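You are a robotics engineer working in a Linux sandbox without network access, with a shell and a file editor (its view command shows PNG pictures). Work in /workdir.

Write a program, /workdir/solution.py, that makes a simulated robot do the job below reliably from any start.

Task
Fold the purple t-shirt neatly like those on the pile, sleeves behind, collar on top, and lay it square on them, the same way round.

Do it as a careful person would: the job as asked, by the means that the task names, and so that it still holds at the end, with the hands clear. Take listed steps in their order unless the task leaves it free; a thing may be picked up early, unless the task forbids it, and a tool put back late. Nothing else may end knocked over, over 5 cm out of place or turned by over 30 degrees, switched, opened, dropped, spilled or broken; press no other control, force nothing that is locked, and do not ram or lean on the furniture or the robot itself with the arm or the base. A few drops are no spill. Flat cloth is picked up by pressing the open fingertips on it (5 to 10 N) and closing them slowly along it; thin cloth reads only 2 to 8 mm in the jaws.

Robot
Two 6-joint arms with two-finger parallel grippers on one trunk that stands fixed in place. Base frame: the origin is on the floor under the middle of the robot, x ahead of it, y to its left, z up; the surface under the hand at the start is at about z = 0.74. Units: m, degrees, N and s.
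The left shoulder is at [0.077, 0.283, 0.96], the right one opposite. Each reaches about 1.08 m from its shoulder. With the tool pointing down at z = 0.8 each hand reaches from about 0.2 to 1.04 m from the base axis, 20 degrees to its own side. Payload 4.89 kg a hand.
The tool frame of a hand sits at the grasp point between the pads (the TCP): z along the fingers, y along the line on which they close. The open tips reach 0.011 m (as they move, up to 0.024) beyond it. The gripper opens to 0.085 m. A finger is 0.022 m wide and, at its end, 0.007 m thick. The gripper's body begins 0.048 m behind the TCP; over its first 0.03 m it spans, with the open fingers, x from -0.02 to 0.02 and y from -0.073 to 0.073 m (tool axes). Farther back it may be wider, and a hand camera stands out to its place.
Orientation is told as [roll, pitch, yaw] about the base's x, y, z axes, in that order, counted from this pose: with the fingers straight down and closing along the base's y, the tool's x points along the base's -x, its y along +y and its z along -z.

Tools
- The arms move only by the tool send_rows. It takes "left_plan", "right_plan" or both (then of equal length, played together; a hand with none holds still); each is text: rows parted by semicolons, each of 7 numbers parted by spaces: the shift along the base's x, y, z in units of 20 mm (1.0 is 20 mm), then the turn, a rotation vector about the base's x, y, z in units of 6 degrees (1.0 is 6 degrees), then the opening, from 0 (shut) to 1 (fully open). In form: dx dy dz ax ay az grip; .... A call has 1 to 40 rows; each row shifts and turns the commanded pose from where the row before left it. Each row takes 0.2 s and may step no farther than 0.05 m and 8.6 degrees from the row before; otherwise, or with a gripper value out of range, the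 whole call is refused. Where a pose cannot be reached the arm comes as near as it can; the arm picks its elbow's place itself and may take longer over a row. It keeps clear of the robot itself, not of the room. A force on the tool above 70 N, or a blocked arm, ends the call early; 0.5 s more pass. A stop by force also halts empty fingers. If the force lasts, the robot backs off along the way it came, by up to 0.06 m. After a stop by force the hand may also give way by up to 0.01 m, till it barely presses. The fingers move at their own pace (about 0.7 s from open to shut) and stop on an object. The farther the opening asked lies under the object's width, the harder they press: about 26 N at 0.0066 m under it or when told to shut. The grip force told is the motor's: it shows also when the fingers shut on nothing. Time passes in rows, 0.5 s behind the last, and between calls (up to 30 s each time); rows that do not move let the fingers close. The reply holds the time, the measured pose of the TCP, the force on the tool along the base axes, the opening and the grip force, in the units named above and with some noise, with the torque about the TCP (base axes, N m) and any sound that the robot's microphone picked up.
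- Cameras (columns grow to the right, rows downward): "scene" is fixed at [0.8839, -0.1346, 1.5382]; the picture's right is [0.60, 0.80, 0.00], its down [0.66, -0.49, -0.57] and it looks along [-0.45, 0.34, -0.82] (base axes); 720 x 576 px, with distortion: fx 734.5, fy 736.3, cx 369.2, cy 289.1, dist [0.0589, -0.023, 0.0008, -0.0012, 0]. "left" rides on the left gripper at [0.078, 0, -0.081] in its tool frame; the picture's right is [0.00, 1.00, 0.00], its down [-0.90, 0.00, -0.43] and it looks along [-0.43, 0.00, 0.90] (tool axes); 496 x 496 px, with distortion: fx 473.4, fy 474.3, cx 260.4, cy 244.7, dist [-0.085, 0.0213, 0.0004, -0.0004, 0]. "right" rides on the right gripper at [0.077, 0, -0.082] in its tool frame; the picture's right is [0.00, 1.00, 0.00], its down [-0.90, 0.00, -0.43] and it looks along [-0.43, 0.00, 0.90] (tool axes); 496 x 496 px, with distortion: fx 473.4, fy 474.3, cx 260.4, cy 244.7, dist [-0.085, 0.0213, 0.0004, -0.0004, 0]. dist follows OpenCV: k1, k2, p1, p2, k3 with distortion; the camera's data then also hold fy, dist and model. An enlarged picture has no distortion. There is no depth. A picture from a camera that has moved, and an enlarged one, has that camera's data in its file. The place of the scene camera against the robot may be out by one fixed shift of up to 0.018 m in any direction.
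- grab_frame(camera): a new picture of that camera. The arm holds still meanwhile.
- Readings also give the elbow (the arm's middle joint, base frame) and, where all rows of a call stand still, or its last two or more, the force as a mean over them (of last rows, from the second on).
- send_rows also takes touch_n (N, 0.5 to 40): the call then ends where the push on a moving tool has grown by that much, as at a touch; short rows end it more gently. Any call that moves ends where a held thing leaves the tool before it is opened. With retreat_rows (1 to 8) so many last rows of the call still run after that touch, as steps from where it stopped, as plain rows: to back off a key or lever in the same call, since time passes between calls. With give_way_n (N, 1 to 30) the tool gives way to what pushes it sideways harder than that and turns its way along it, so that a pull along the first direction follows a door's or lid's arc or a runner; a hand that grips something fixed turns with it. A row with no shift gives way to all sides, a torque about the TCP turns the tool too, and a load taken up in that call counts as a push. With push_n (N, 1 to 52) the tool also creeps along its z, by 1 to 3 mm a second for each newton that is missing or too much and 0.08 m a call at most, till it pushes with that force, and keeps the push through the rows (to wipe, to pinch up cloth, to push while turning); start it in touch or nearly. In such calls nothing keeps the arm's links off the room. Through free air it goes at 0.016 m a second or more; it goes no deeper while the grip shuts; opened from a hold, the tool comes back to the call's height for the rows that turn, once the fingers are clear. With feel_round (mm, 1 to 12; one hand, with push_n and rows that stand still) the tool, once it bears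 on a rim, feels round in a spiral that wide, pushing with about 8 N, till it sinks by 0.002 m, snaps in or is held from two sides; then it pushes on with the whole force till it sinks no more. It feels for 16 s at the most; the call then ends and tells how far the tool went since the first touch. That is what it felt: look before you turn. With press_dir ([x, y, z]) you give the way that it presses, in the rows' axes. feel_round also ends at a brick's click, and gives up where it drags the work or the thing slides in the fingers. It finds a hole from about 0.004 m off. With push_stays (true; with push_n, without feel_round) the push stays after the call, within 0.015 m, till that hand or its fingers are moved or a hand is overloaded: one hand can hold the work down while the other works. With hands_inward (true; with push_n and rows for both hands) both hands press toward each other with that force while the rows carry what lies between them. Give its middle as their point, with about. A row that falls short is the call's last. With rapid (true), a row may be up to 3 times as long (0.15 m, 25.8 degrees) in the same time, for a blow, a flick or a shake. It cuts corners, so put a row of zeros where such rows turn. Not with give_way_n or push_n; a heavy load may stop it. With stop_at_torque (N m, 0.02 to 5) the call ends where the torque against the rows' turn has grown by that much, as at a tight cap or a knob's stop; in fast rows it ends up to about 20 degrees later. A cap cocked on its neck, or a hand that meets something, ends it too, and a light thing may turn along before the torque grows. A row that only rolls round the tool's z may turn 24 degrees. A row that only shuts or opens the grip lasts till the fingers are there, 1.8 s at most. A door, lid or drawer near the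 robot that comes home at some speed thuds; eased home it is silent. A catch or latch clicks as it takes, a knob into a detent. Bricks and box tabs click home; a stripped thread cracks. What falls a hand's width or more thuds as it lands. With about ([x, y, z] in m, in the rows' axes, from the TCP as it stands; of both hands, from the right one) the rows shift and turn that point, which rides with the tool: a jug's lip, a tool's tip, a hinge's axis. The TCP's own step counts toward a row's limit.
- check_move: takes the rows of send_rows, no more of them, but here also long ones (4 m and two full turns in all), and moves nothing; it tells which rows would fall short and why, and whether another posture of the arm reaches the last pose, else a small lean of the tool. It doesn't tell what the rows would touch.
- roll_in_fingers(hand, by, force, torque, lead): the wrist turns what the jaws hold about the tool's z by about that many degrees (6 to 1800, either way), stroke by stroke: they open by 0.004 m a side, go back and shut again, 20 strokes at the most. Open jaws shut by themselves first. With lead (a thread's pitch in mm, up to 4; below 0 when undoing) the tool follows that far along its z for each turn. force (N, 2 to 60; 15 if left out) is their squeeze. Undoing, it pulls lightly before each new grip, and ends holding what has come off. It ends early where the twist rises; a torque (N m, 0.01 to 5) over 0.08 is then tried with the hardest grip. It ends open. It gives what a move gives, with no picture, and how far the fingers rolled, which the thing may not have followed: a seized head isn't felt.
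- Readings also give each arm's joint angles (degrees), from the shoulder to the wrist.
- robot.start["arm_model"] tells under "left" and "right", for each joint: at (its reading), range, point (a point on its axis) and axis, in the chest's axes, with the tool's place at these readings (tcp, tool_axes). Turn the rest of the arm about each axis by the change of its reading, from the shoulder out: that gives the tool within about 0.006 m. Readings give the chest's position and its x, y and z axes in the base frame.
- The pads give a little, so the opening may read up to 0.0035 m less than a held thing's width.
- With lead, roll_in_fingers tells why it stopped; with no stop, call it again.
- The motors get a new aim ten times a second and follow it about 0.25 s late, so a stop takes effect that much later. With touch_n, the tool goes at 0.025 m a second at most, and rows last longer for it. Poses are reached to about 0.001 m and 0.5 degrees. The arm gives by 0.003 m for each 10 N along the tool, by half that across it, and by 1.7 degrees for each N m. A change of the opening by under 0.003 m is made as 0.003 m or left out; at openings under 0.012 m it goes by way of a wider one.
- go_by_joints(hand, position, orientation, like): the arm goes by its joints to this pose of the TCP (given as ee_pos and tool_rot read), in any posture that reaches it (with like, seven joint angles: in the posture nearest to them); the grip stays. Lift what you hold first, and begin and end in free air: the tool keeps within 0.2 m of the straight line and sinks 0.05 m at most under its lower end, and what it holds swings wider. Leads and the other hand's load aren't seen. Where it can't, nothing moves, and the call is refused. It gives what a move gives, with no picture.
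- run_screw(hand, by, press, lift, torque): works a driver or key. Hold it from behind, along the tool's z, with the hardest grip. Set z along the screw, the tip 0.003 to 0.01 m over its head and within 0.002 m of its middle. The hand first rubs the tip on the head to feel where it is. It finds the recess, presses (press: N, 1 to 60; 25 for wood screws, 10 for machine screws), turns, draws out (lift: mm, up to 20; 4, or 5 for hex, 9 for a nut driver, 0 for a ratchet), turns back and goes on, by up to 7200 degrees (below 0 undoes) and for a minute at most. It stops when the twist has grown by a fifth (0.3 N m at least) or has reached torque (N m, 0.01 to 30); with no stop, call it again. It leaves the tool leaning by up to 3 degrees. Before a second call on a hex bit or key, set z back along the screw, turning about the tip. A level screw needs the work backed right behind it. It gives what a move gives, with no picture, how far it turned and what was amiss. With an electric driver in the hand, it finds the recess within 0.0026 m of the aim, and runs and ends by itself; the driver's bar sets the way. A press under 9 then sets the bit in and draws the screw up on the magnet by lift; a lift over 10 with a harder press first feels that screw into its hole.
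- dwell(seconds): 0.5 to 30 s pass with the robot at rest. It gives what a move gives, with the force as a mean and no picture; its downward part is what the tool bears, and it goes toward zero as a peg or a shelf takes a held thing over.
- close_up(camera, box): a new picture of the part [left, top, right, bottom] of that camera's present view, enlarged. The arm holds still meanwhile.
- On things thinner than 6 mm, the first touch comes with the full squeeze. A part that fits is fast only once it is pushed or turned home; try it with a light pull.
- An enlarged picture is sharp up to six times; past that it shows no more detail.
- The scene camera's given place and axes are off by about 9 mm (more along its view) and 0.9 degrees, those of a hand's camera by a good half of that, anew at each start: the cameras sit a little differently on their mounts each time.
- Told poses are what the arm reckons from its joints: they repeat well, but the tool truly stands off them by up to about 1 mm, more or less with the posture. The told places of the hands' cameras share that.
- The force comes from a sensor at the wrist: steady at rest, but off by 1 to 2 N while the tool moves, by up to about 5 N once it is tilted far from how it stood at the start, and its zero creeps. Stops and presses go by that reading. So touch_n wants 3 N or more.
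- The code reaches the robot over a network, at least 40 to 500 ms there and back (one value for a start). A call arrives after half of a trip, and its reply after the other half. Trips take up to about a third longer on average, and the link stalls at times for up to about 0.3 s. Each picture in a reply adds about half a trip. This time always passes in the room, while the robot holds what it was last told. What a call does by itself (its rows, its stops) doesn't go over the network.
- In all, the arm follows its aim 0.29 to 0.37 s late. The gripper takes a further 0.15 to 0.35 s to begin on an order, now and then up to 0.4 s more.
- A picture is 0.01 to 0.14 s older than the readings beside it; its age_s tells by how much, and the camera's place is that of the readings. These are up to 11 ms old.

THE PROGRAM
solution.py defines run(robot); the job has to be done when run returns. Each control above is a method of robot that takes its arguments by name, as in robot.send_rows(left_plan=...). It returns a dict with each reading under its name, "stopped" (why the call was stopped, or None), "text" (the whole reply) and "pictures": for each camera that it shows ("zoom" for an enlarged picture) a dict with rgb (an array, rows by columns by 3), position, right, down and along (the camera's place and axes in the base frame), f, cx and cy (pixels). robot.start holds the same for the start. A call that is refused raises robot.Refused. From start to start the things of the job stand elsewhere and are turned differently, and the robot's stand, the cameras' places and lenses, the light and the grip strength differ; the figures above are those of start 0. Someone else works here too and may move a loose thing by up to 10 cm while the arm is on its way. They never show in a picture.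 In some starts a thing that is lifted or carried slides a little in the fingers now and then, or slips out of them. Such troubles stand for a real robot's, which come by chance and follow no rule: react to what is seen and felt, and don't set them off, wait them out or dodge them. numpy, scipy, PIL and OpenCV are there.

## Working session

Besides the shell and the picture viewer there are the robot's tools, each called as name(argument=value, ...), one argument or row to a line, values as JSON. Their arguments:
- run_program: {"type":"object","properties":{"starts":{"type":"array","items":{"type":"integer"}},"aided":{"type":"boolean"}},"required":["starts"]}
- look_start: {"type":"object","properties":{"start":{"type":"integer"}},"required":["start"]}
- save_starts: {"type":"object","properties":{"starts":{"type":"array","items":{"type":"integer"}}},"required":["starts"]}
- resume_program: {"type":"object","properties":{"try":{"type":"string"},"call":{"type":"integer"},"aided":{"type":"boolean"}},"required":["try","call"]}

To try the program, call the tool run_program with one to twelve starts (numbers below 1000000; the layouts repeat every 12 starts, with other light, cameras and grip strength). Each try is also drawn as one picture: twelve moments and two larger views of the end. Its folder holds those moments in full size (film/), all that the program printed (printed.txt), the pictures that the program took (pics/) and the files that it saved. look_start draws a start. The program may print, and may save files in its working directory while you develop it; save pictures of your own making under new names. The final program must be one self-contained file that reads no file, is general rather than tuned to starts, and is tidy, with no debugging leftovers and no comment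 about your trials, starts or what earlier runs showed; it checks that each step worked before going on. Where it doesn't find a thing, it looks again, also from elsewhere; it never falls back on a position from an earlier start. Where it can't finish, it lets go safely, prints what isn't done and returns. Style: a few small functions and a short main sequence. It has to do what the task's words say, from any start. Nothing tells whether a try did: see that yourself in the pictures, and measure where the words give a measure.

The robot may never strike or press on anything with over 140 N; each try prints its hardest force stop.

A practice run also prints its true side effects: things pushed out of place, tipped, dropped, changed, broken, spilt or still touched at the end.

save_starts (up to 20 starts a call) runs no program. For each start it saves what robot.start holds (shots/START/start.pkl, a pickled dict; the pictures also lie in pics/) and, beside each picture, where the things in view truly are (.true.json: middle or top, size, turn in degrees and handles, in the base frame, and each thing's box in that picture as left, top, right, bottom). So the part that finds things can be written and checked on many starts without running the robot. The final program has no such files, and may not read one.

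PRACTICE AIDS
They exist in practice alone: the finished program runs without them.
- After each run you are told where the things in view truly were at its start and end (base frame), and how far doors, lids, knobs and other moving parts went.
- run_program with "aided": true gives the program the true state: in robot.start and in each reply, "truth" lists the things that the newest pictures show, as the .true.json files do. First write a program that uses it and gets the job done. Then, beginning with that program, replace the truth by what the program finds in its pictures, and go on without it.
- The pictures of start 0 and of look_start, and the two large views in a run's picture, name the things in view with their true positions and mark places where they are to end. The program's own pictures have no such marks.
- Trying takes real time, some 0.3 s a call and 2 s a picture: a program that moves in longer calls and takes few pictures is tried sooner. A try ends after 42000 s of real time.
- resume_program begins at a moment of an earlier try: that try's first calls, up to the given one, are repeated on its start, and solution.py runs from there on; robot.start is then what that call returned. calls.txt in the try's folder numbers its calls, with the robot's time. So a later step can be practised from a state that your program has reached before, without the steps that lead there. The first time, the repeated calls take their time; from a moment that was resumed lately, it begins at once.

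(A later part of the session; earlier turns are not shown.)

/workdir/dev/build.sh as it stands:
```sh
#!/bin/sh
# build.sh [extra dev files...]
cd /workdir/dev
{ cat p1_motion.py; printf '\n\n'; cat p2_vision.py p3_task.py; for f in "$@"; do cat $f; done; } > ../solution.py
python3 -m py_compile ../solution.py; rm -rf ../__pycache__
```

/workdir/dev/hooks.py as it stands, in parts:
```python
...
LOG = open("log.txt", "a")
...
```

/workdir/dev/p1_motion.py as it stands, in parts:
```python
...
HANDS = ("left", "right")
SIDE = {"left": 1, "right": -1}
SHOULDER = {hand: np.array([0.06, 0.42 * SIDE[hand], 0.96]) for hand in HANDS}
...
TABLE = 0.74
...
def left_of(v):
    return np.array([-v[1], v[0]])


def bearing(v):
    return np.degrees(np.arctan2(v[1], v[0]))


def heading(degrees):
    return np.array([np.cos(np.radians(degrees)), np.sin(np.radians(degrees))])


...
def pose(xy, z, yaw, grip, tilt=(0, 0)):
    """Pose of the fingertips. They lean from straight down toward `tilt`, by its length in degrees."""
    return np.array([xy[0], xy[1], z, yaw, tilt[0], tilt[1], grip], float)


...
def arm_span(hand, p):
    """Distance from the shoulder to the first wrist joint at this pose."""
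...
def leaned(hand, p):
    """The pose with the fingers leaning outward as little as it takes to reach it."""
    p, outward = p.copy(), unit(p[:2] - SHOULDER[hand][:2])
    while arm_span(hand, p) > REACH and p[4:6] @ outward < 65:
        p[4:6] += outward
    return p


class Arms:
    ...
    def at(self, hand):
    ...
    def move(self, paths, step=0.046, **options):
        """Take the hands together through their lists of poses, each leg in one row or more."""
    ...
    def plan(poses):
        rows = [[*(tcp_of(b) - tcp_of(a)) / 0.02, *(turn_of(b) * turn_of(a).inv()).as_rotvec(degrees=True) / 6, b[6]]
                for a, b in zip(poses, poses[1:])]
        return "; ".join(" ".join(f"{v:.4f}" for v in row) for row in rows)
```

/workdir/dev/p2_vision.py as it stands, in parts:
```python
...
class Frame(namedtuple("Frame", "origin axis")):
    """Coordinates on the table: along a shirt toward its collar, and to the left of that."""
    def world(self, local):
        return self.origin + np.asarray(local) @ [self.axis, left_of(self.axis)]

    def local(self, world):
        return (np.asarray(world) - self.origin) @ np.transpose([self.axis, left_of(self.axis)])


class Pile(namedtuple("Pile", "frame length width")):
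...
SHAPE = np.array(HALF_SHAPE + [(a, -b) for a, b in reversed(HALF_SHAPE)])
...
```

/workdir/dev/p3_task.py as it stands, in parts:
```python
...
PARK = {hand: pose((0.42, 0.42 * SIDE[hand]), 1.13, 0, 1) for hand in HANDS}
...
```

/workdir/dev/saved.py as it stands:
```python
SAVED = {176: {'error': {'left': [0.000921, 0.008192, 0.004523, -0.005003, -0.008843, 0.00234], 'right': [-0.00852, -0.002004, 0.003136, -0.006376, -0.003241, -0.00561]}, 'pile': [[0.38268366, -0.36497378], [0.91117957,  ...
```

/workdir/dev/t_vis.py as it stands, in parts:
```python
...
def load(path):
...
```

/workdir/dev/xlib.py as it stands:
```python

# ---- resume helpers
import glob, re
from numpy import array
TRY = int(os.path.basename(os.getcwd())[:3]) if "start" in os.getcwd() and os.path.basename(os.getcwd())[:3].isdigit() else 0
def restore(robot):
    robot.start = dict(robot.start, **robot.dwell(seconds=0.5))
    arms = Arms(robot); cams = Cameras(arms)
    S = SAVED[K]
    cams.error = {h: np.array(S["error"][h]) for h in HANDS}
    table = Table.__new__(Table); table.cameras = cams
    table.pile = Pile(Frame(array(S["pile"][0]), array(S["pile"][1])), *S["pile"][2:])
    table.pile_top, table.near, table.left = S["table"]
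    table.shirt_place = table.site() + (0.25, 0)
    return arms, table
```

View /tmp/a.png

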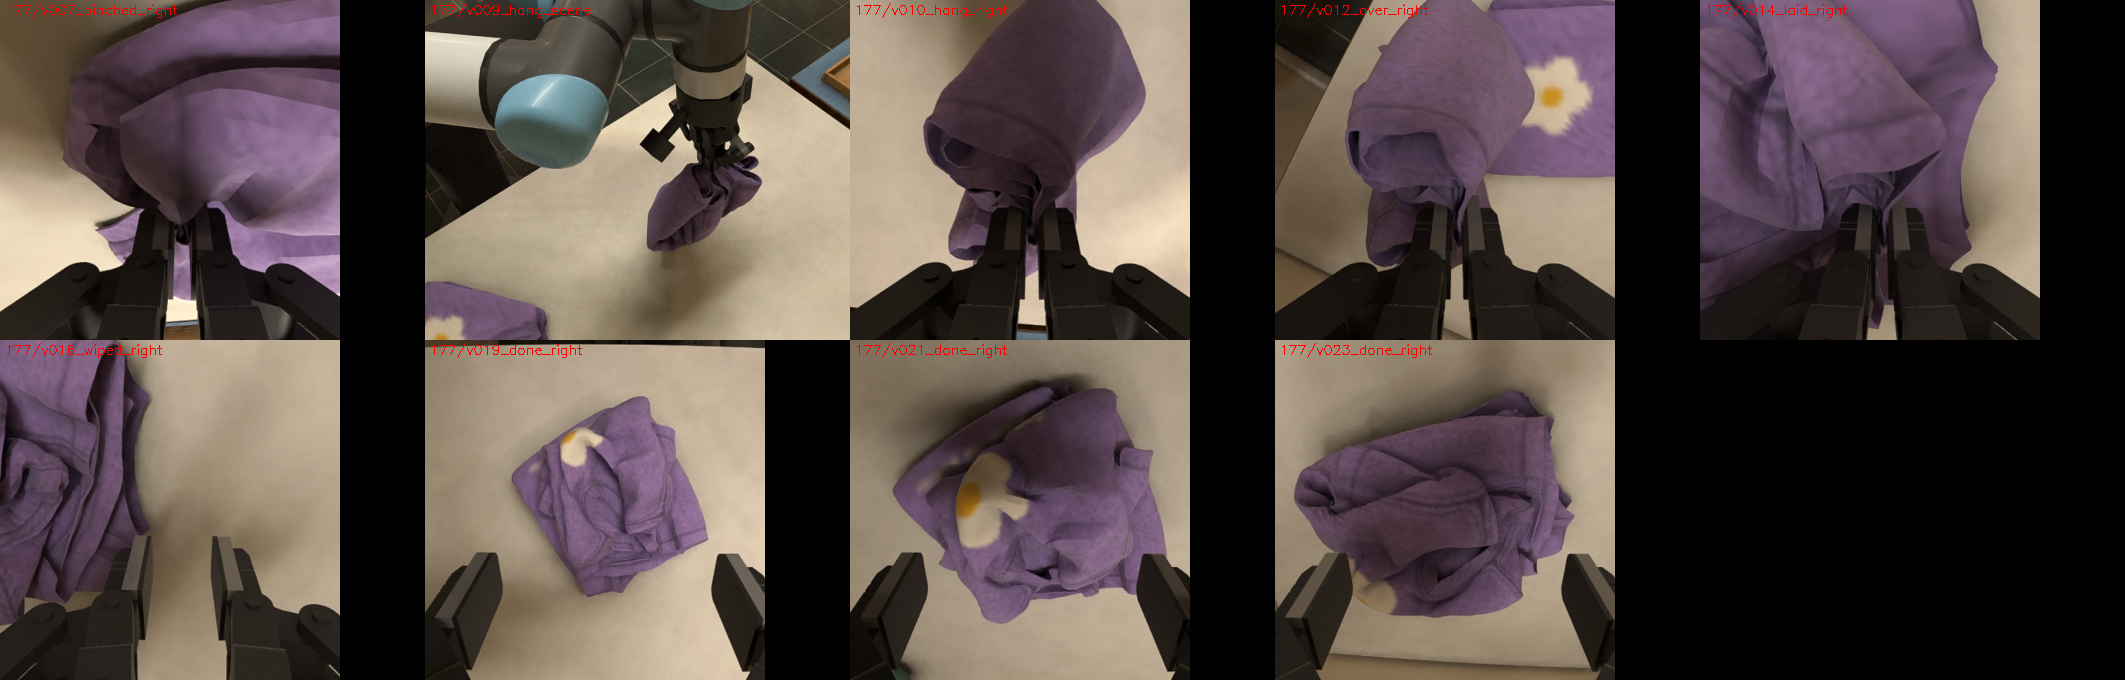

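```bash
cd /workdir/dev
cat > t_reach.py <<'E'
exec(open('/workdir/dev/t_vis.py').read()); exec(open('saved.py').read())
for K in sorted(SAVED):
    S=SAVED[K]; f=Frame(np.array(S['pile'][0]),np.array(S['pile'][1]))
    out=[]
    for hand in HANDS:
      for al,z in((-0.13,1.0),(0.065,0.805),(0.125,0.805)):
        xy=f.world((al,0.075*SIDE[hand])); best=None
        # least forward lean, then least side lean
        for fw in range(0,61,5):
            for sd in sorted(range(-70,71,2),key=abs):
                if np.hypot(fw,sd)<75 and arm_span(hand,pose(xy,z,0,0,fw*f.axis+sd*left_of(f.axis)))<0.808: best=(fw,sd);break
            if best: break
        out.append(best)
    print(K%12,np.round(f.origin,2),round(bearing(f.axis)),np.round(S['table'][1:],2),out)
S=SAVED[173]; f=Frame(np.array(S['pile'][0]),np.array(S['pile'][1]))
for al in(0,0.04,0.065,0.09,0.125):
  for ac in (0.075,0.09):
    xy=f.world((al,ac)); print(al,ac,[ (fw,)+min((round(arm_span('left',pose(xy,0.805,0,0,fw*f.axis+sd*left_of(f.axis))),3),sd) for sd in range(-80,0,2)) for fw in(0,15,30,45)])
E
python3 t_reach.py | sed 's/np.float64//g'
```

```text
0 [ 0.53 -0.29] 7 [0.35 0.59] [(0, 0), (0, 0), (0, 0), (0, 0), (0, 0), (0, 0)]
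1 [ 0.78 -0.17] 32 [0.45 0.65] [(0, 0), (0, 0), (0, 0), (0, 0), (0, 0), (0, 0)]
2 [ 0.51 -0.26] -19 [0.3  0.54] [(0, 0), (0, 0), (0, 0), (0, 0), (0, 0), (0, 0)]
3 [ 0.62 -0.25] 3 [0.4  0.54] [(0, 0), (0, 0), (0, 0), (0, 0), (0, 0), (0, 0)]
4 [ 0.56 -0.24] 7 [0.31 0.54] [(0, 0), (0, 0), (0, 0), (0, 0), (0, 0), (0, 0)]
5 [ 0.51 -0.6 ] -11 [0.3  0.25] [(0, -28), (35, -44), None, (0, 0), (0, 0), (0, 0)]
6 [ 0.56 -0.23] -13 [0.35 0.66] [(0, 0), (0, 0), (0, 0), (0, 0), (0, 0), (0, 0)]
7 [ 0.59 -0.36] 23 [0.4  0.59] [(0, 0), (0, 0), (0, 0), (0, 0), (0, 0), (0, 0)]
8 [ 0.38 -0.36] -24 [0.21 0.54] [(0, 0), (0, 0), (0, 0), (0, 0), (0, 0), (0, 0)]
9 [ 0.57 -0.19] 34 [0.35 0.65] [(0, 0), (0, 0), (0, 0), (0, 0), (0, 0), (0, 0)]
10 [ 0.5 -0.3] 2 [0.3  0.59] [(0, 0), (0, 0), (0, 0), (0, 0), (0, 0), (0, 0)]
11 [ 0.61 -0.32] 9 [0.35 0.49] [(0, 0), (0, 0), (0, -6), (0, 0), (0, 0), (0, 0)]
0 0.075 [(0, (0.801), -60), (15, (0.779), -58), (30, (0.767), -54), (45, (0.77), -50)]
0 0.09 [(0, (0.79), -60), (15, (0.767), -56), (30, (0.755), -54), (45, (0.757), -48)]
0.04 0.075 [(0, (0.829), -60), (15, (0.805), -56), (30, (0.792), -52), (45, (0.793), -48)]
0.04 0.09 [(0, (0.818), -60), (15, (0.794), -56), (30, (0.78), -50), (45, (0.781), -48)]
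0.065 0.075 [(0, (0.847), -60), (15, (0.823), -58), (30, (0.808), -52), (45, (0.808), -46)]
0.065 0.09 [(0, (0.836), -58), (15, (0.812), -58), (30, (0.797), -52), (45, (0.797), -50)]
0.09 0.075 [(0, (0.865), -60), (15, (0.84), -56), (30, (0.825), -52), (45, (0.824), -48)]
0.09 0.09 [(0, (0.855), -60), (15, (0.829), -54), (30, (0.814), -52), (45, (0.813), -50)]
0.125 0.075 [(0, (0.891), -60), (15, (0.865), -54), (30, (0.849), -52), (45, (0.847), -48)]
0.125 0.09 [(0, (0.881), -60), (15, (0.855), -56), (30, (0.838), -52), (45, (0.835), -46)]
```

```bash
cd /workdir/dev; cat > t_site.py <<'E'
exec(open('/workdir/dev/t_vis.py').read()); exec(open('saved.py').read())
def lean(hand,xy,yaw):
    for dev in (0,10,20,30,40,50):
      for d in (dev,-dev):
        for t in sorted(range(-36,37,2),key=abs):
            if arm_span(hand,pose(xy,TABLE+0.02,yaw+d,0,t*heading(yaw+d)))<0.805: return (d,t)
for K in sorted(SAVED):
    S=SAVED[K]; pile=Pile(Frame(np.array(S['pile'][0]),np.array(S['pile'][1])),*S['pile'][2:]); near,left=S['table'][1:]
    best=None
    for ang in range(-30,31,5):
      for x in np.arange(near+0.46,near+0.62,0.01):
        if x<0.78: continue
        for y in np.arange(-0.2,0.4,0.01):
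            f=Frame(np.array([x,y]),heading(180+ang))
            sh=f.world(SHAPE)
            if sh[:,0].min()<near+0.03 or sh[:,1].max()>left-0.02: continue
            loc=pile.frame.local(np.vstack([np.linspace(a,b,8) for a,b in zip(sh,np.roll(sh,1,0))]))
            if np.linalg.norm(np.maximum(abs(loc)-(pile.length/2,pile.width/2),0),axis=1).min()<0.05: continue
            key=[('left',(0.018,0.155)),('right',(0.3,-0.2)),('right',(0.0,0.066))]
            c=max(np.linalg.norm(f.world(p)-SHOULDER[h][:2]) for h,p in key)+abs(ang)*0.001
            if best is None or c<best[0]: best=(c,x,y,ang,f)
    c,x,y,ang,f=best
    print(K%12,np.round(best[:4],3),lean('left',f.world((0.018,0.155)),ang),lean('right',f.world((0.3,-0.2)),ang),lean('right',f.world((0,0.066)),ang+90))
E
python3 t_site.py
```

```text
0 [0.878 0.812 0.1   0.   ] (0, 0) (0, 0) (0, 0)
1 [ 1.005  0.923  0.16  -5.   ] (0, 4) (10, 34) (-10, 30)
2 [0.874 0.781 0.14  0.   ] (0, 0) (0, 0) (0, 0)
3 [ 0.924  0.87   0.09  -5.   ] (0, 2) (0, 0) (0, 4)
4 [ 0.865  0.787  0.09  -5.   ] (0, 0) (0, 0) (0, 0)
5 [ 0.917  0.79   0.05  10.   ] (0, 0) (0, 0) (0, 0)
6 [0.908 0.809 0.16  0.   ] (0, 0) (0, 0) (0, 0)
7 [ 0.926  0.872  0.09  -5.   ] (0, 2) (0, 0) (0, 4)
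8 [0.858 0.788 0.1   0.   ] (0, 0) (0, 0) (0, 0)
9 [0.915 0.81  0.17  0.   ] (0, 0) (0, 0) (0, 2)
10 [0.853 0.782 0.1   0.   ] (0, 0) (0, 0) (0, 0)
11 [0.877 0.81  0.1   0.   ] (0, 0) (0, 0) (0, 0)
```

```bash
cd /workdir/dev; cat > x3.py <<'E'
def _run(robot):
    arms, table = restore(robot)
    raw = robot.robot
    arms.move({h: [PARK[h]] for h in HANDS})
    def pair(c, ang, w, z): return {h: leaned(h, pose(np.array(c) + SIDE[h] * w / 2 * heading(90 + ang), z, ang, 0)) for h in HANDS}
    first = True
    for c in ((0.5, 0.0), (0.62, -0.1), (0.62, 0.05), (0.72, 0.03), (0.6, 0.25), (0.6, 0.42)):
        for w, z in ((0.24, 0.79), (0.24, 0.95), (0.3, 0.79), (0.37, 1.19)):
            for sgn in (-1, 1):
                angs = [0, 20, 40] + list(range(60, 141, 5))
                P = [pair(c, sgn * a, w, z) for a in angs]
                r = raw.check_move(**{h + "_plan": arms.plan([arms.at(h)] + [p[h] for p in P]) for h in HANDS})
                if first: print(r.keys(), file=LOG); first = False
                print(c, w, z, sgn, r["text"][:400].replace("\n", " "), file=LOG, flush=True)
E
./build.sh hooks.py saved.py xlib.py x3.py
```

```text
(no output)
```

resume_program(
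  try="008_start177",
  call=70,
)

```text
start 177: the program ran to its end; ended at 203 s after 50 calls; force stops 0; side effects: none; picture: runs/014_start177/film.png
truly, at the start (base frame, m): purple t-shirt middle [0.675, 0.068, 0.766], its own corners (two of the hem, then the upper outer ends) [[0.692, 0.06, 0.741], [0.663, 0.12, 0.741], [0.645, 0.158, 0.745], [0.734, -0.011, 0.741]], the middle of its top edge [0.685, 0.183, 0.741], 24% lying open; folded purple t-shirt middle [0.576, -0.186, 0.771], turned -56.0 degrees; folded purple t-shirt middle [0.58, -0.18, 0.75], turned -58.0 degrees
truly, at the end (base frame, m): purple t-shirt middle [0.693, 0.216, 0.754], its own corners (two of the hem, then the upper outer ends) [[0.78, 0.204, 0.745], [0.789, 0.269, 0.759], [0.724, 0.301, 0.753], [0.701, 0.14, 0.754]], the middle of its top edge [0.815, 0.215, 0.742], 28% lying open
```

```bash
cd /workdir; head -9 runs/014*/log.txt | cut -c1-500
```

```text
[1 dwel1 t=177.3 real=2] 
[2 send6 t=179.7 real=5] l: [0.42, 0.42, 1.154] [0, 0, 0] F=[0.2, -0.2, -0.5] w=0.0851 r: [0.42, -0.419, 1.155] [0, 0, 0] F=[0.3, 0.4, 0.3] w=0.0851 
dict_keys(['stopped', 'text', 'left hand would fall short', 'right hand would fall short', 'pictures'])
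(0.5, 0.0) 0.24 0.79 -1 left hand would fall short: row 19 (row 19: the arm would meet the other arm; short by 0.006 m and 3.0 degrees; another posture of the arm reaches the last pose) right hand would fall short: row 18, 19, 20 (row 18: the arm would meet the other arm; short by 0.005 m and 3.0 degrees; no clear posture reaches the last pose from here; it does with the tool turned by [12.0, 10.0, 0.0] degrees about the
(0.5, 0.0) 0.24 0.79 1 left hand would fall short: row 20 (row 20: joint 6 at its end (1 is at the shoulder); short by 0.012 m and 6.0 degrees; no clear posture reaches the last pose from here; it does with the tool turned by [11.0, -10.0, 0.0] degrees about the base axes)
(0.5, 0.0) 0.24 0.95 -1 right hand would fall short: row 19, 20 (row 19: joint 6 at its end (1 is at the shoulder); short by 0.004 m and 2.0 degrees; another posture of the arm reaches the last pose)
(0.5, 0.0) 0.24 0.95 1 left hand would fall short: row 20 (row 20: joint 6 at its end (1 is at the shoulder); short by 0.012 m and 6.0 degrees; another posture of the arm reaches the last pose)
(0.5, 0.0) 0.3 0.79 -1 left hand would fall short: row 19, 20 (row 19: the arm would meet the other arm; short by 0.012 m and 5.0 degrees; another posture of the arm reaches the last pose) right hand would fall short: row 19, 20 (row 19: joint 6 at its end (1 is at the shoulder); short by 0.012 m and 5.0 degrees; another posture of the arm reaches the last pose)
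(0.5, 0.0) 0.3 0.79 1 left hand would fall short: row 19, 20 (row 19: joint 6 at its end (1 is at the shoulder); short by 0.01 m and 4.0 degrees; another posture of the arm reaches the last pose) right hand would fall short: row 19 (row 19: the arm would meet the other arm; short by 0.007 m and 3.0 degrees; another posture of the arm reaches the last pose)
```

```bash
cd /workdir; python3 - <<'E'
import re
angs=[0,20,40]+list(range(60,141,5))
for l in open('runs/014_start177/log.txt'):
    if l[0]!='(': continue
    head=re.match(r'\(.*?\) \S+ \S+ \S+',l).group(0)
    print(head,[(h,angs[int(n)-1],w[:22]) for h,n,w in re.findall(r'(left|right) hand would fall short: row [\d, ]+\(row (\d+): ([^;]*)',l)])
E
```

```text
(0.5, 0.0) 0.24 0.79 -1 [('left', 135, 'the arm would meet the'), ('right', 130, 'the arm would meet the')]
(0.5, 0.0) 0.24 0.79 1 [('left', 140, 'joint 6 at its end (1 ')]
(0.5, 0.0) 0.24 0.95 -1 [('right', 135, 'joint 6 at its end (1 ')]
(0.5, 0.0) 0.24 0.95 1 [('left', 140, 'joint 6 at its end (1 ')]
(0.5, 0.0) 0.3 0.79 -1 [('left', 135, 'the arm would meet the'), ('right', 135, 'joint 6 at its end (1 ')]
(0.5, 0.0) 0.3 0.79 1 [('left', 135, 'joint 6 at its end (1 '), ('right', 135, 'the arm would meet the')]
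(0.5, 0.0) 0.37 1.19 -1 [('left', 125, 'the arm would meet the'), ('right', 110, 'the arm would meet the')]
(0.5, 0.0) 0.37 1.19 1 [('left', 110, 'the arm would meet the'), ('right', 125, 'the arm would meet the')]
(0.62, -0.1) 0.24 0.79 -1 [('left', 140, 'the arm would meet the'), ('right', 140, 'the arm would meet the')]
(0.62, -0.1) 0.24 0.79 1 [('left', 125, 'the arm would meet the'), ('right', 125, 'the arm would meet the')]
(0.62, -0.1) 0.24 0.95 -1 [('left', 140, 'the arm would meet the'), ('right', 140, 'the arm would meet the')]
(0.62, -0.1) 0.24 0.95 1 [('left', 125, 'the arm would meet the'), ('right', 125, 'the arm would meet the')]
(0.62, -0.1) 0.3 0.79 -1 [('left', 135, 'the arm would meet the'), ('right', 140, 'the arm would meet the')]
(0.62, -0.1) 0.3 0.79 1 [('left', 130, 'the arm would meet the'), ('right', 130, 'the arm would meet the')]
(0.62, -0.1) 0.37 1.19 -1 [('left', 130, 'the arm would meet the'), ('right', 125, 'the arm would meet the')]
(0.62, -0.1) 0.37 1.19 1 [('left', 135, 'joint 6 at its end (1 ')]
(0.62, 0.05) 0.24 0.79 -1 [('left', 130, 'the arm would meet the'), ('right', 130, 'the arm would meet the')]
(0.62, 0.05) 0.24 0.79 1 [('left', 135, 'the arm would meet the'), ('right', 135, 'the arm would meet the')]
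(0.62, 0.05) 0.24 0.95 -1 [('left', 130, 'the arm would meet the'), ('right', 130, 'the arm would meet the')]
(0.62, 0.05) 0.24 0.95 1 [('left', 135, 'the arm would meet the'), ('right', 135, 'the arm would meet the')]
(0.62, 0.05) 0.3 0.79 -1 [('left', 130, 'the arm would meet the'), ('right', 130, 'the arm would meet the')]
(0.62, 0.05) 0.3 0.79 1 [('left', 135, 'the arm would meet the'), ('right', 135, 'the arm would meet the')]
(0.62, 0.05) 0.37 1.19 -1 [('left', 115, 'the arm would meet the'), ('right', 115, 'the arm would meet the')]
(0.62, 0.05) 0.37 1.19 1 [('left', 125, 'the arm would meet the'), ('right', 125, 'the arm would meet the')]
(0.72, 0.03) 0.24 0.79 -1 [('left', 130, 'the arm would meet the'), ('right', 125, 'the arm would meet the')]
(0.72, 0.03) 0.24 0.79 1 []
(0.72, 0.03) 0.24 0.95 -1 [('left', 125, 'the arm would meet the'), ('right', 130, 'the arm would meet the')]
(0.72, 0.03) 0.24 0.95 1 [('left', 110, 'the arm would meet the'), ('right', 110, 'the arm would meet the')]
(0.72, 0.03) 0.3 0.79 -1 [('left', 125, 'the arm would meet the'), ('right', 125, 'the arm would meet the')]
(0.72, 0.03) 0.3 0.79 1 [('left', 130, 'the arm would meet the'), ('right', 130, 'the arm would meet the')]
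(0.72, 0.03) 0.37 1.19 -1 [('left', 115, 'the arm would meet the'), ('right', 115, 'the arm would meet the')]
(0.72, 0.03) 0.37 1.19 1 [('left', 110, 'the arm would meet the'), ('right', 115, 'the arm would meet the')]
(0.6, 0.25) 0.24 0.79 -1 [('left', 115, 'the arm would meet the'), ('right', 115, 'the arm would meet the')]
(0.6, 0.25) 0.24 0.79 1 [('left', 120, 'the arm would meet the'), ('right', 120, 'the arm would meet the')]
(0.6, 0.25) 0.24 0.95 -1 [('left', 115, 'the arm would meet the'), ('right', 110, 'the arm would meet the')]
(0.6, 0.25) 0.24 0.95 1 [('left', 115, 'the arm would meet the'), ('right', 120, 'the arm would meet the')]
(0.6, 0.25) 0.3 0.79 -1 [('left', 125, 'the arm would meet the'), ('right', 120, 'the arm would meet the')]
(0.6, 0.25) 0.3 0.79 1 [('left', 130, 'the arm would meet the'), ('right', 130, 'the arm would meet the')]
(0.6, 0.25) 0.37 1.19 -1 [('left', 75, 'the arm would meet the'), ('right', 80, 'the arm would meet the')]
(0.6, 0.25) 0.37 1.19 1 []
(0.6, 0.42) 0.24 0.79 -1 [('right', 125, 'joint 6 at its end (1 ')]
(0.6, 0.42) 0.24 0.79 1 [('left', 115, 'the arm would meet the'), ('right', 115, 'joint 3 at its end (1 ')]
(0.6, 0.42) 0.24 0.95 -1 [('right', 125, 'joint 6 at its end (1 ')]
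(0.6, 0.42) 0.24 0.95 1 [('left', 115, 'the arm would meet the'), ('right', 115, 'the arm would meet the')]
(0.6, 0.42) 0.3 0.79 -1 [('right', 120, 'joint 6 at its end (1 ')]
(0.6, 0.42) 0.3 0.79 1 [('left', 130, 'the arm would meet the'), ('right', 100, 'joint 3 at its end (1 ')]
(0.6, 0.42) 0.37 1.19 -1 [('left', 60, 'the arm would meet the'), ('right', 60, 'the arm would meet the')]
(0.6, 0.42) 0.37 1.19 1 [('right', 80, 'joint 3 at its end (1 ')]
```

```bash
cd /workdir/dev
cat > t_r1.py <<'E'
exec(open('/workdir/dev/t_vis.py').read())
import re
for d in sorted(glob.glob('/workdir/runs/00[78]_start*')):
    log=open(d+'/log.txt').read()
    site=[float(x) for x in re.findall(r'-?\d+\.\d*',re.search(r'## table.*',log).group(0).split('[')[-1])]
    m=re.search(r'v\d+_spread0_\w+\] (.*)',log)
    T=eval(m.group(1)); c=np.array(T['own_corners'])[:,:2]
    held=re.findall(r'send\d+ .*l: \[(.*?)\].*r: \[(.*?)\]',log[:m.start()])[-3]
    print(d[-3:],np.round(c[0]-site,2),np.round(c[1]-site,2),'line',round(bearing(c[1]-c[0])),round(np.linalg.norm(c[1]-c[0]),2),'neck',np.round(np.array(T['neck'][:2])-site,2),[np.round(np.array(eval(h))[:2]-site,2) for h in held])
E
python3 t_r1.py; python3 show.py 008 spread0 all 700 0.5 6
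```

```text
156 [ 0.21 -0.18] [0.09 0.06] line 116 0.26 neck [0.47 0.11] [array([0.46, 0.13]), array([ 0.46, -0.13])]
157 [ 0.19 -0.14] [0.09 0.04] line 117 0.21 neck [0.47 0.12] [array([0.46, 0.13]), array([ 0.45, -0.14])]
158 [ 0.2  -0.16] [0.08 0.05] line 119 0.23 neck [0.47 0.12] [array([0.46, 0.13]), array([ 0.46, -0.13])]
159 [ 0.2  -0.19] [0.1  0.07] line 112 0.27 neck [0.47 0.11] [array([0.46, 0.13]), array([ 0.46, -0.13])]
160 [ 0.21 -0.19] [0.09 0.06] line 115 0.28 neck [0.47 0.12] [array([0.46, 0.13]), array([ 0.46, -0.13])]
161 [ 0.19 -0.17] [0.09 0.03] line 116 0.22 neck [0.47 0.12] [array([0.46, 0.13]), array([ 0.46, -0.13])]
162 [ 0.21 -0.2 ] [0.1  0.06] line 113 0.28 neck [0.48 0.12] [array([0.46, 0.13]), array([ 0.46, -0.13])]
163 [ 0.22 -0.16] [0.08 0.04] line 124 0.24 neck [0.47 0.11] [array([0.46, 0.13]), array([ 0.46, -0.13])]
164 [ 0.2  -0.17] [0.09 0.04] line 118 0.24 neck [0.47 0.11] [array([0.46, 0.13]), array([ 0.46, -0.13])]
165 [ 0.23 -0.17] [ 0.1  -0.01] line 129 0.2 neck [0.47 0.1 ] [array([0.46, 0.13]), array([ 0.46, -0.13])]
166 [ 0.2  -0.17] [0.09 0.04] line 118 0.24 neck [0.47 0.11] [array([0.46, 0.13]), array([ 0.46, -0.13])]
167 [ 0.2  -0.17] [0.08 0.04] line 117 0.24 neck [0.47 0.11] [array([0.46, 0.13]), array([ 0.46, -0.13])]
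168 [ 0.19 -0.19] [0.08 0.04] line 116 0.26 neck [0.46 0.1 ] [array([0.46, 0.13]), array([ 0.46, -0.13])]
169 [ 0.21 -0.16] [0.1  0.06] line 117 0.25 neck [0.48 0.12] [array([0.46, 0.13]), array([ 0.45, -0.14])]
170 [ 0.21 -0.17] [0.1  0.06] line 116 0.26 neck [0.47 0.12] [array([0.46, 0.13]), array([ 0.46, -0.13])]
171 [ 0.2  -0.17] [0.09 0.  ] line 121 0.2 neck [0.47 0.11] [array([0.46, 0.13]), array([ 0.46, -0.13])]
172 [ 0.19 -0.15] [0.08 0.05] line 118 0.23 neck [0.47 0.11] [array([0.46, 0.13]), array([ 0.46, -0.13])]
173 [ 0.19 -0.17] [0.09 0.02] line 117 0.21 neck [0.47 0.11] [array([0.46, 0.13]), array([ 0.46, -0.13])]
174 [ 0.2  -0.15] [0.09 0.05] line 121 0.23 neck [0.47 0.11] [array([0.46, 0.13]), array([ 0.46, -0.13])]
175 [ 0.22 -0.19] [0.09 0.04] line 121 0.27 neck [0.46 0.11] [array([0.46, 0.13]), array([ 0.46, -0.13])]
176 [ 0.19 -0.17] [0.09 0.06] line 112 0.24 neck [0.47 0.11] [array([0.46, 0.12]), array([ 0.46, -0.12])]
177 [ 0.18 -0.17] [ 0.1  -0.01] line 118 0.19 neck [0.47 0.11] [array([0.46, 0.13]), array([ 0.46, -0.13])]
178 [ 0.2  -0.17] [0.08 0.06] line 117 0.26 neck [0.47 0.1 ] [array([0.46, 0.13]), array([ 0.46, -0.13])]
179 [ 0.19 -0.18] [0.09 0.06] line 112 0.27 neck [0.46 0.11] [array([0.46, 0.13]), array([ 0.46, -0.13])]
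```

View /tmp/a.png

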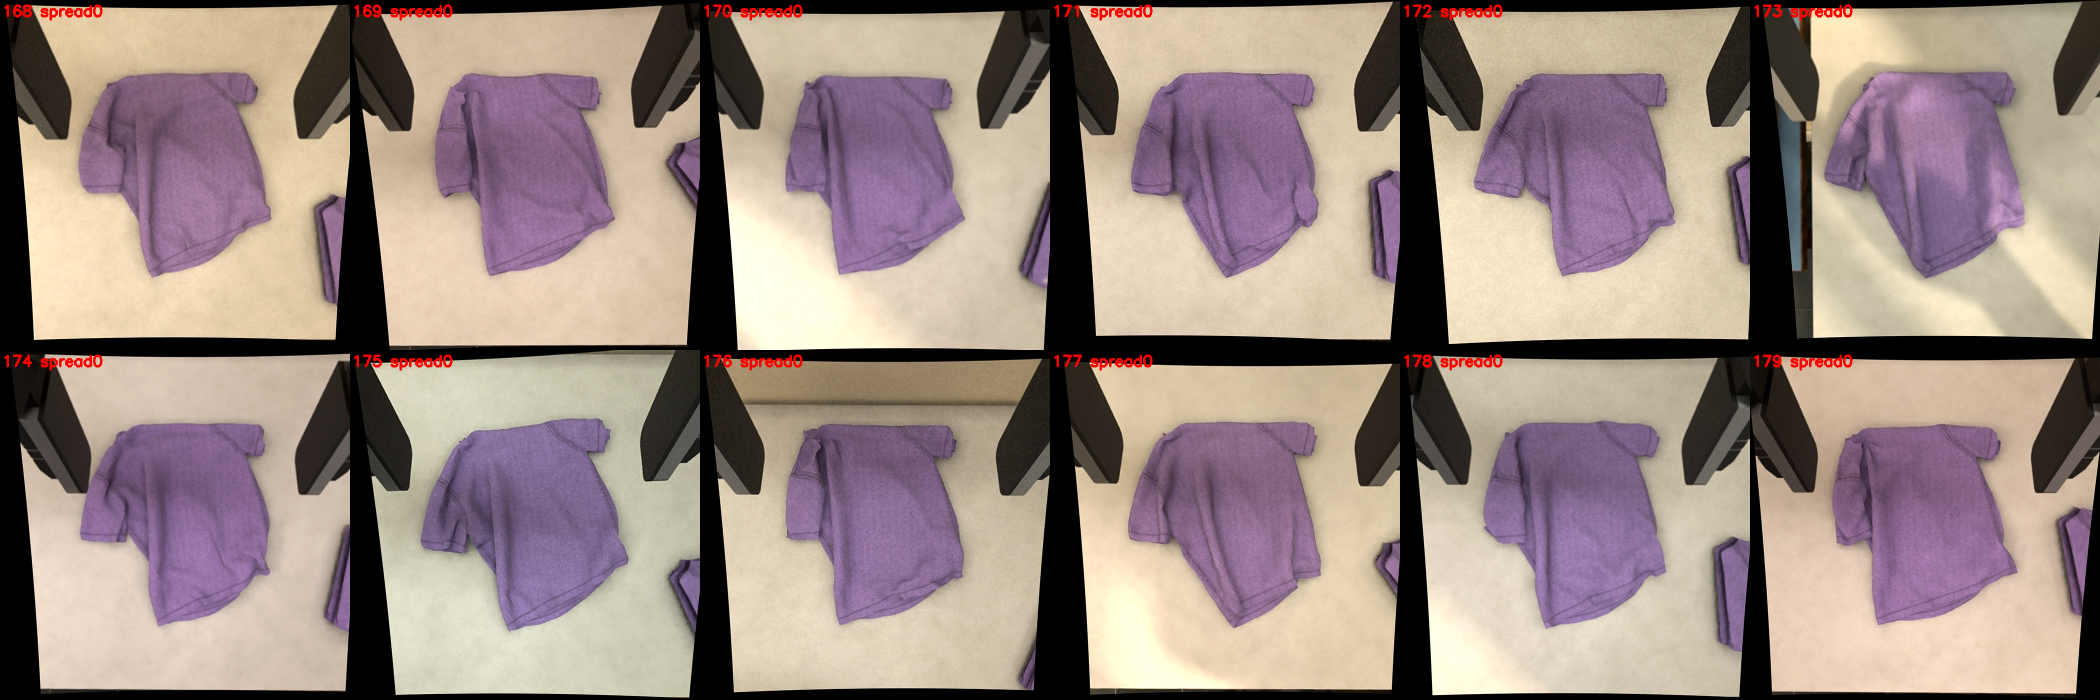

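```bash
cd /workdir/dev; python3 show.py 008 flat,side-1,side1,hem 171,174,177 540 0.85; grep -h -A4 -E "^## (side|hem)" ../runs/008_start17[147]/log.txt | grep -E "^##" | sed 's/array//g; s/np.float64//g; s/\([0-9]\.[0-9][0-9][0-9]\)[0-9]*/\1/g' | cut -c1-420
```

```text
## side -1 {'left': (([ 0.793 , -0.059]), ([-0.022,  0.999]), ([0.339, 0.164])), 'right': (([ 0.472, -0.010]), ([-0.022,  0.999]), ([0.020, 0.123]))} {'left': ([0.789, 0.093]), 'right': ([0.471, 0.044 ])} Frame(origin=([0.449, 0.111]), axis=([0.999, 0.022]))
## side 1 {'left': (([0.789, 0.289]), ([ 0.022, -0.999]), ([0.346, 0.155])), 'right': (([0.465 , 0.247]), ([ 0.022, -0.999]), ([0.021 , 0.135]))} {'left': ([0.792, 0.153]), 'right': ([0.467, 0.166])} Frame(origin=([0.447, 0.111]), axis=([0.999, 0.022]))
## hem 0.424 0.005 {'left': ([0.814, 0.184]), 'right': ([0.827, 0.052])} Frame(origin=([0.445, 0.110  ]), axis=([0.999, 0.022]))
## side -1 {'left': (([ 0.736, -0.013]), ([-0.028,  0.999]), ([0.341  , 0.155])), 'right': (([0.416, 0.012]), ([-0.028,  0.999]), ([0.021, 0.135]))} {'left': ([0.733, 0.105]), 'right': ([0.414, 0.075])} Frame(origin=([0.390 , 0.147]), axis=([0.999, 0.028]))
## side 1 {'left': (([0.744, 0.318]), ([ 0.028, -0.999]), ([0.363, 0.153])), 'right': (([0.396, 0.279]), ([ 0.028, -0.999]), ([0.014, 0.139]))} {'left': ([0.748, 0.205]), 'right': ([0.398 , 0.209])} Frame(origin=([0.386, 0.139]), axis=([0.999, 0.028]))
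## hem 0.429 0.004 {'left': ([0.743, 0.226]), 'right': ([0.751, 0.094])} Frame(origin=([0.385, 0.150]), axis=([0.999, 0.028]))
## side -1 {'left': (([0.732, 0.044]), ([-0.025,  0.999]), ([0.324, 0.159])), 'right': (([0.427, 0.070 ]), ([-0.025,  0.999]), ([0.020, 0.141]))} {'left': ([0.728, 0.186]), 'right': ([0.424, 0.160])} Frame(origin=([0.403, 0.210]), axis=([0.999, 0.025]))
## side 1 {'left': (([0.750, 0.383]), ([ 0.025, -0.999]), ([0.353, 0.147])), 'right': (([0.418, 0.349]), ([ 0.025, -0.999]), ([0.020, 0.136]))} {'left': ([0.753, 0.265]), 'right': ([0.420, 0.268])} Frame(origin=([0.401, 0.212]), axis=([0.999, 0.025]))
## hem 0.421 0.005 {'left': ([0.765, 0.286]), 'right': ([0.762, 0.154])} Frame(origin=([0.400, 0.211]), axis=([0.999, 0.025]))
```

View /tmp/a.png

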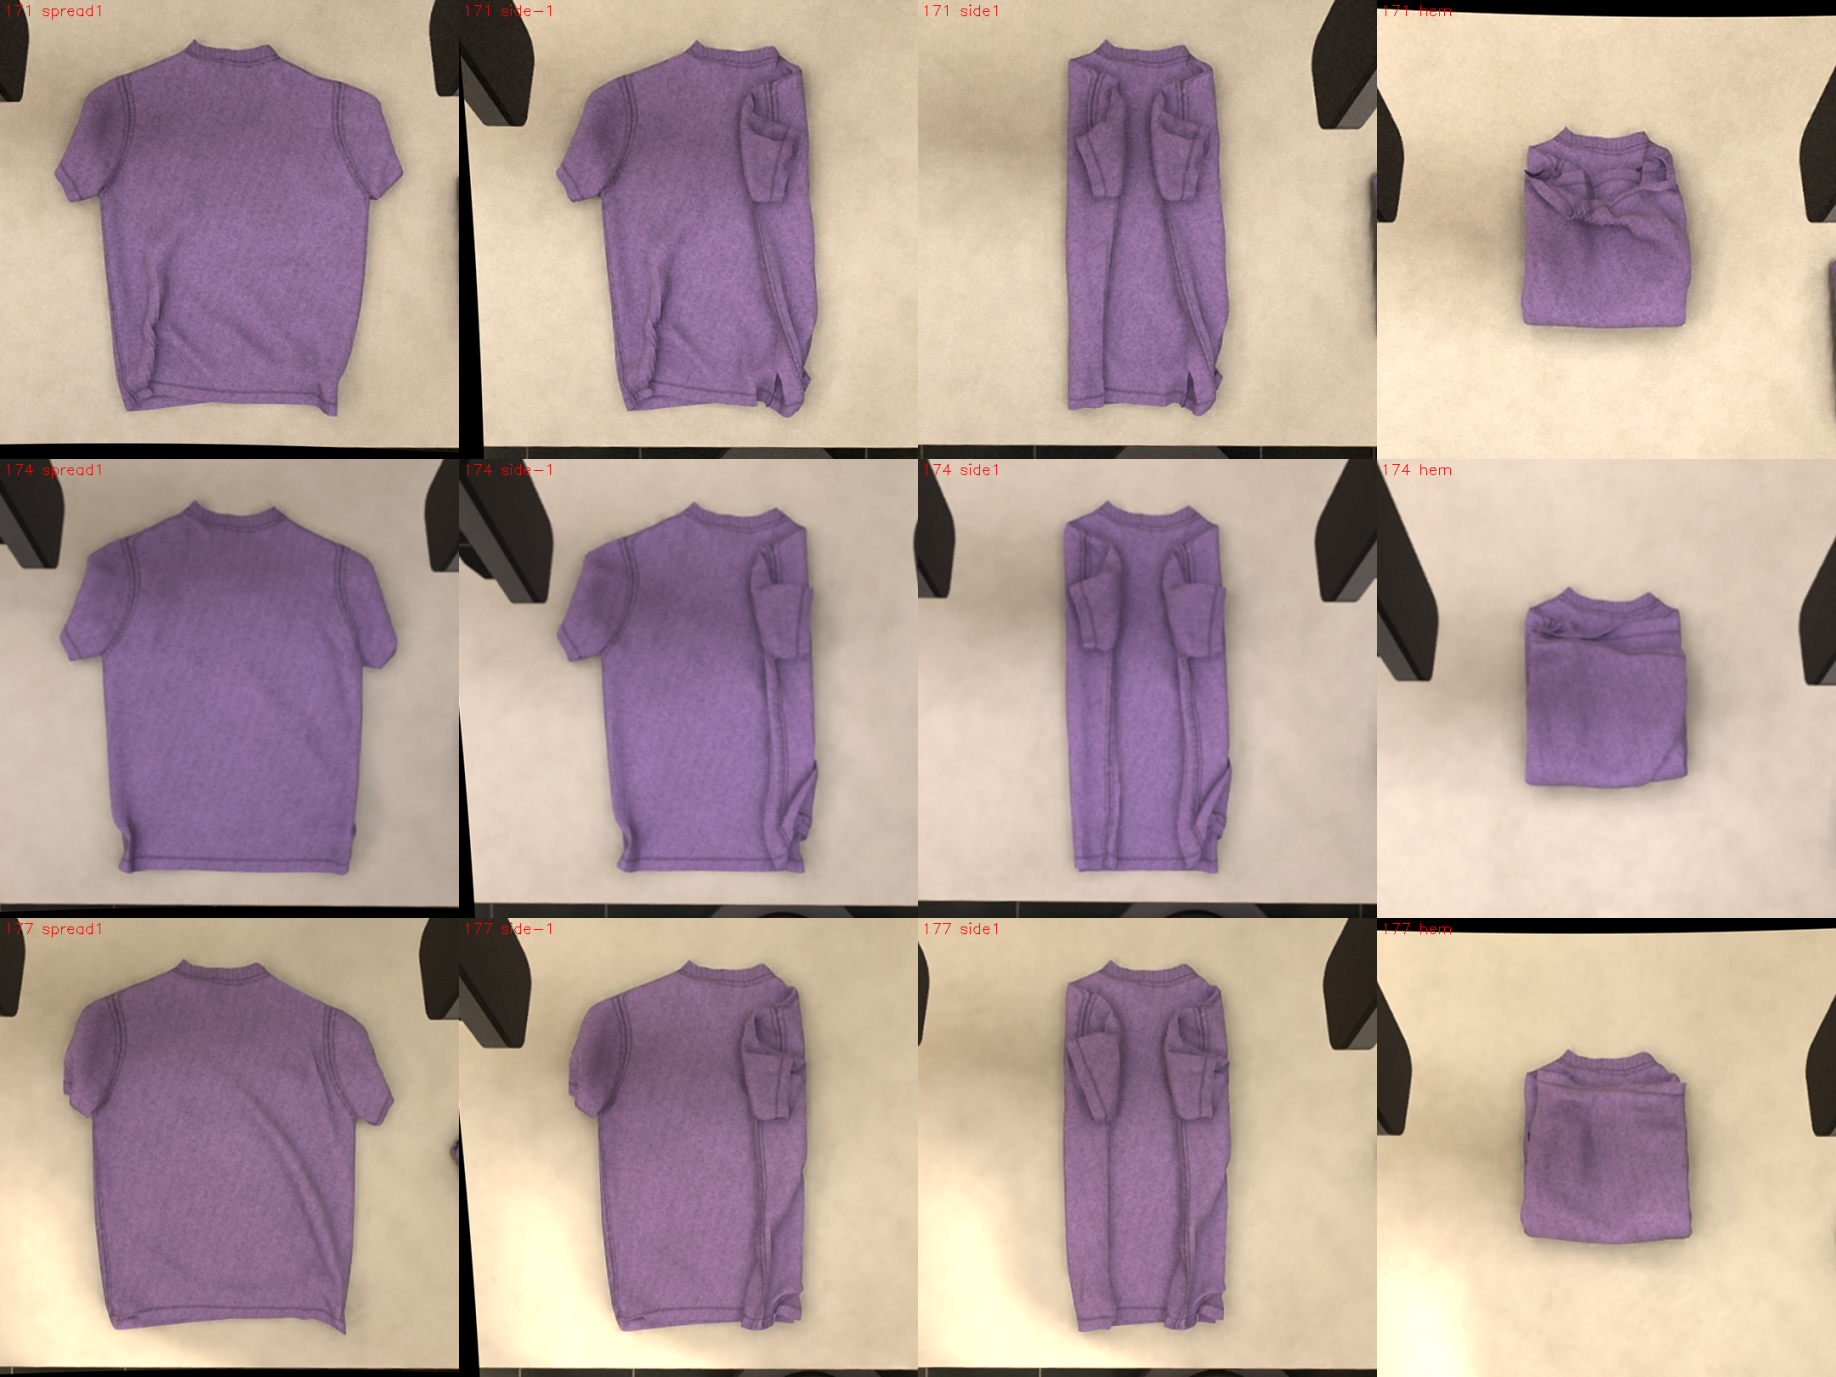

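```bash
cd /workdir/dev
python3 -c "
import pickle
s=pickle.load(open('/workdir/shots/0/start.pkl','rb'))
print([(j['at'],j['range']) for j in s['arm_model']['left']['joints']] if 'joints' in s['arm_model']['left'] else s['arm_model']['left'])"; grep -h -o "l: \[0\.3[0-9]*, 0\.[23][0-9]*, 0\.7[0-9]*\] \[[^]]*\]" ../runs/00[78]*/log.txt | sort | head -8; cp p3_task.py p3_old.py; cp p1_motion.py p1_old.py
```

```text
{'at': [-7.14, 12.85, 0.0, 85.35, 98.23, 89.99, -7.14], 'range': [[-170.0, 170.0], [-95.0, 112.0], [0.0, 0.0], [2.0, 164.0], [-66.0, 273.0], [-170.0, 170.0], [-175.0, 175.0]], 'point': [[0.06, 0.42, 0.0], [0.0772, 0.2831, 0.0], [0.0772, 0.2831, 0.0], [0.1547, 0.4248, 0.4143], [0.5397, 0.473, 0.3584], [0.5555, 0.347, 0.3584], [0.6547, 0.3595, 0.2585]], 'axis': [[0.0, 0.0, -1.0], [-0.1243, 0.9922, 0.0], [0.0, 0.0, 0.0], [-0.1243, 0.9922, 0.0], [0.1243, -0.9922, 0.0], [0.9922, 0.1243, 0.0004], [-0.0005, 0.0, 1.0]], 'slides': [False, False, False, False, False, False, False], 'tcp': [0.6548, 0.3595, 0.1164], 'tool_axes': [[-1.0, 0.0, -0.0005], [0.0, 1.0, 0.0], [0.0005, 0.0, -1.0]]}
l: [0.359, 0.232, 0.776] [0, 0, 0]
l: [0.36, 0.26, 0.776] [0, 0, -90]
l: [0.368, 0.205, 0.775] [0, 0, 0]
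l: [0.37, 0.262, 0.775] [0, 0, 0]
l: [0.37, 0.268, 0.775] [0, 0, 0]
l: [0.395, 0.342, 0.774] [0, 0, 0]
l: [0.395, 0.36, 0.774] [0, 0, 0]
l: [0.396, 0.27, 0.775] [0, 0, 0]
```

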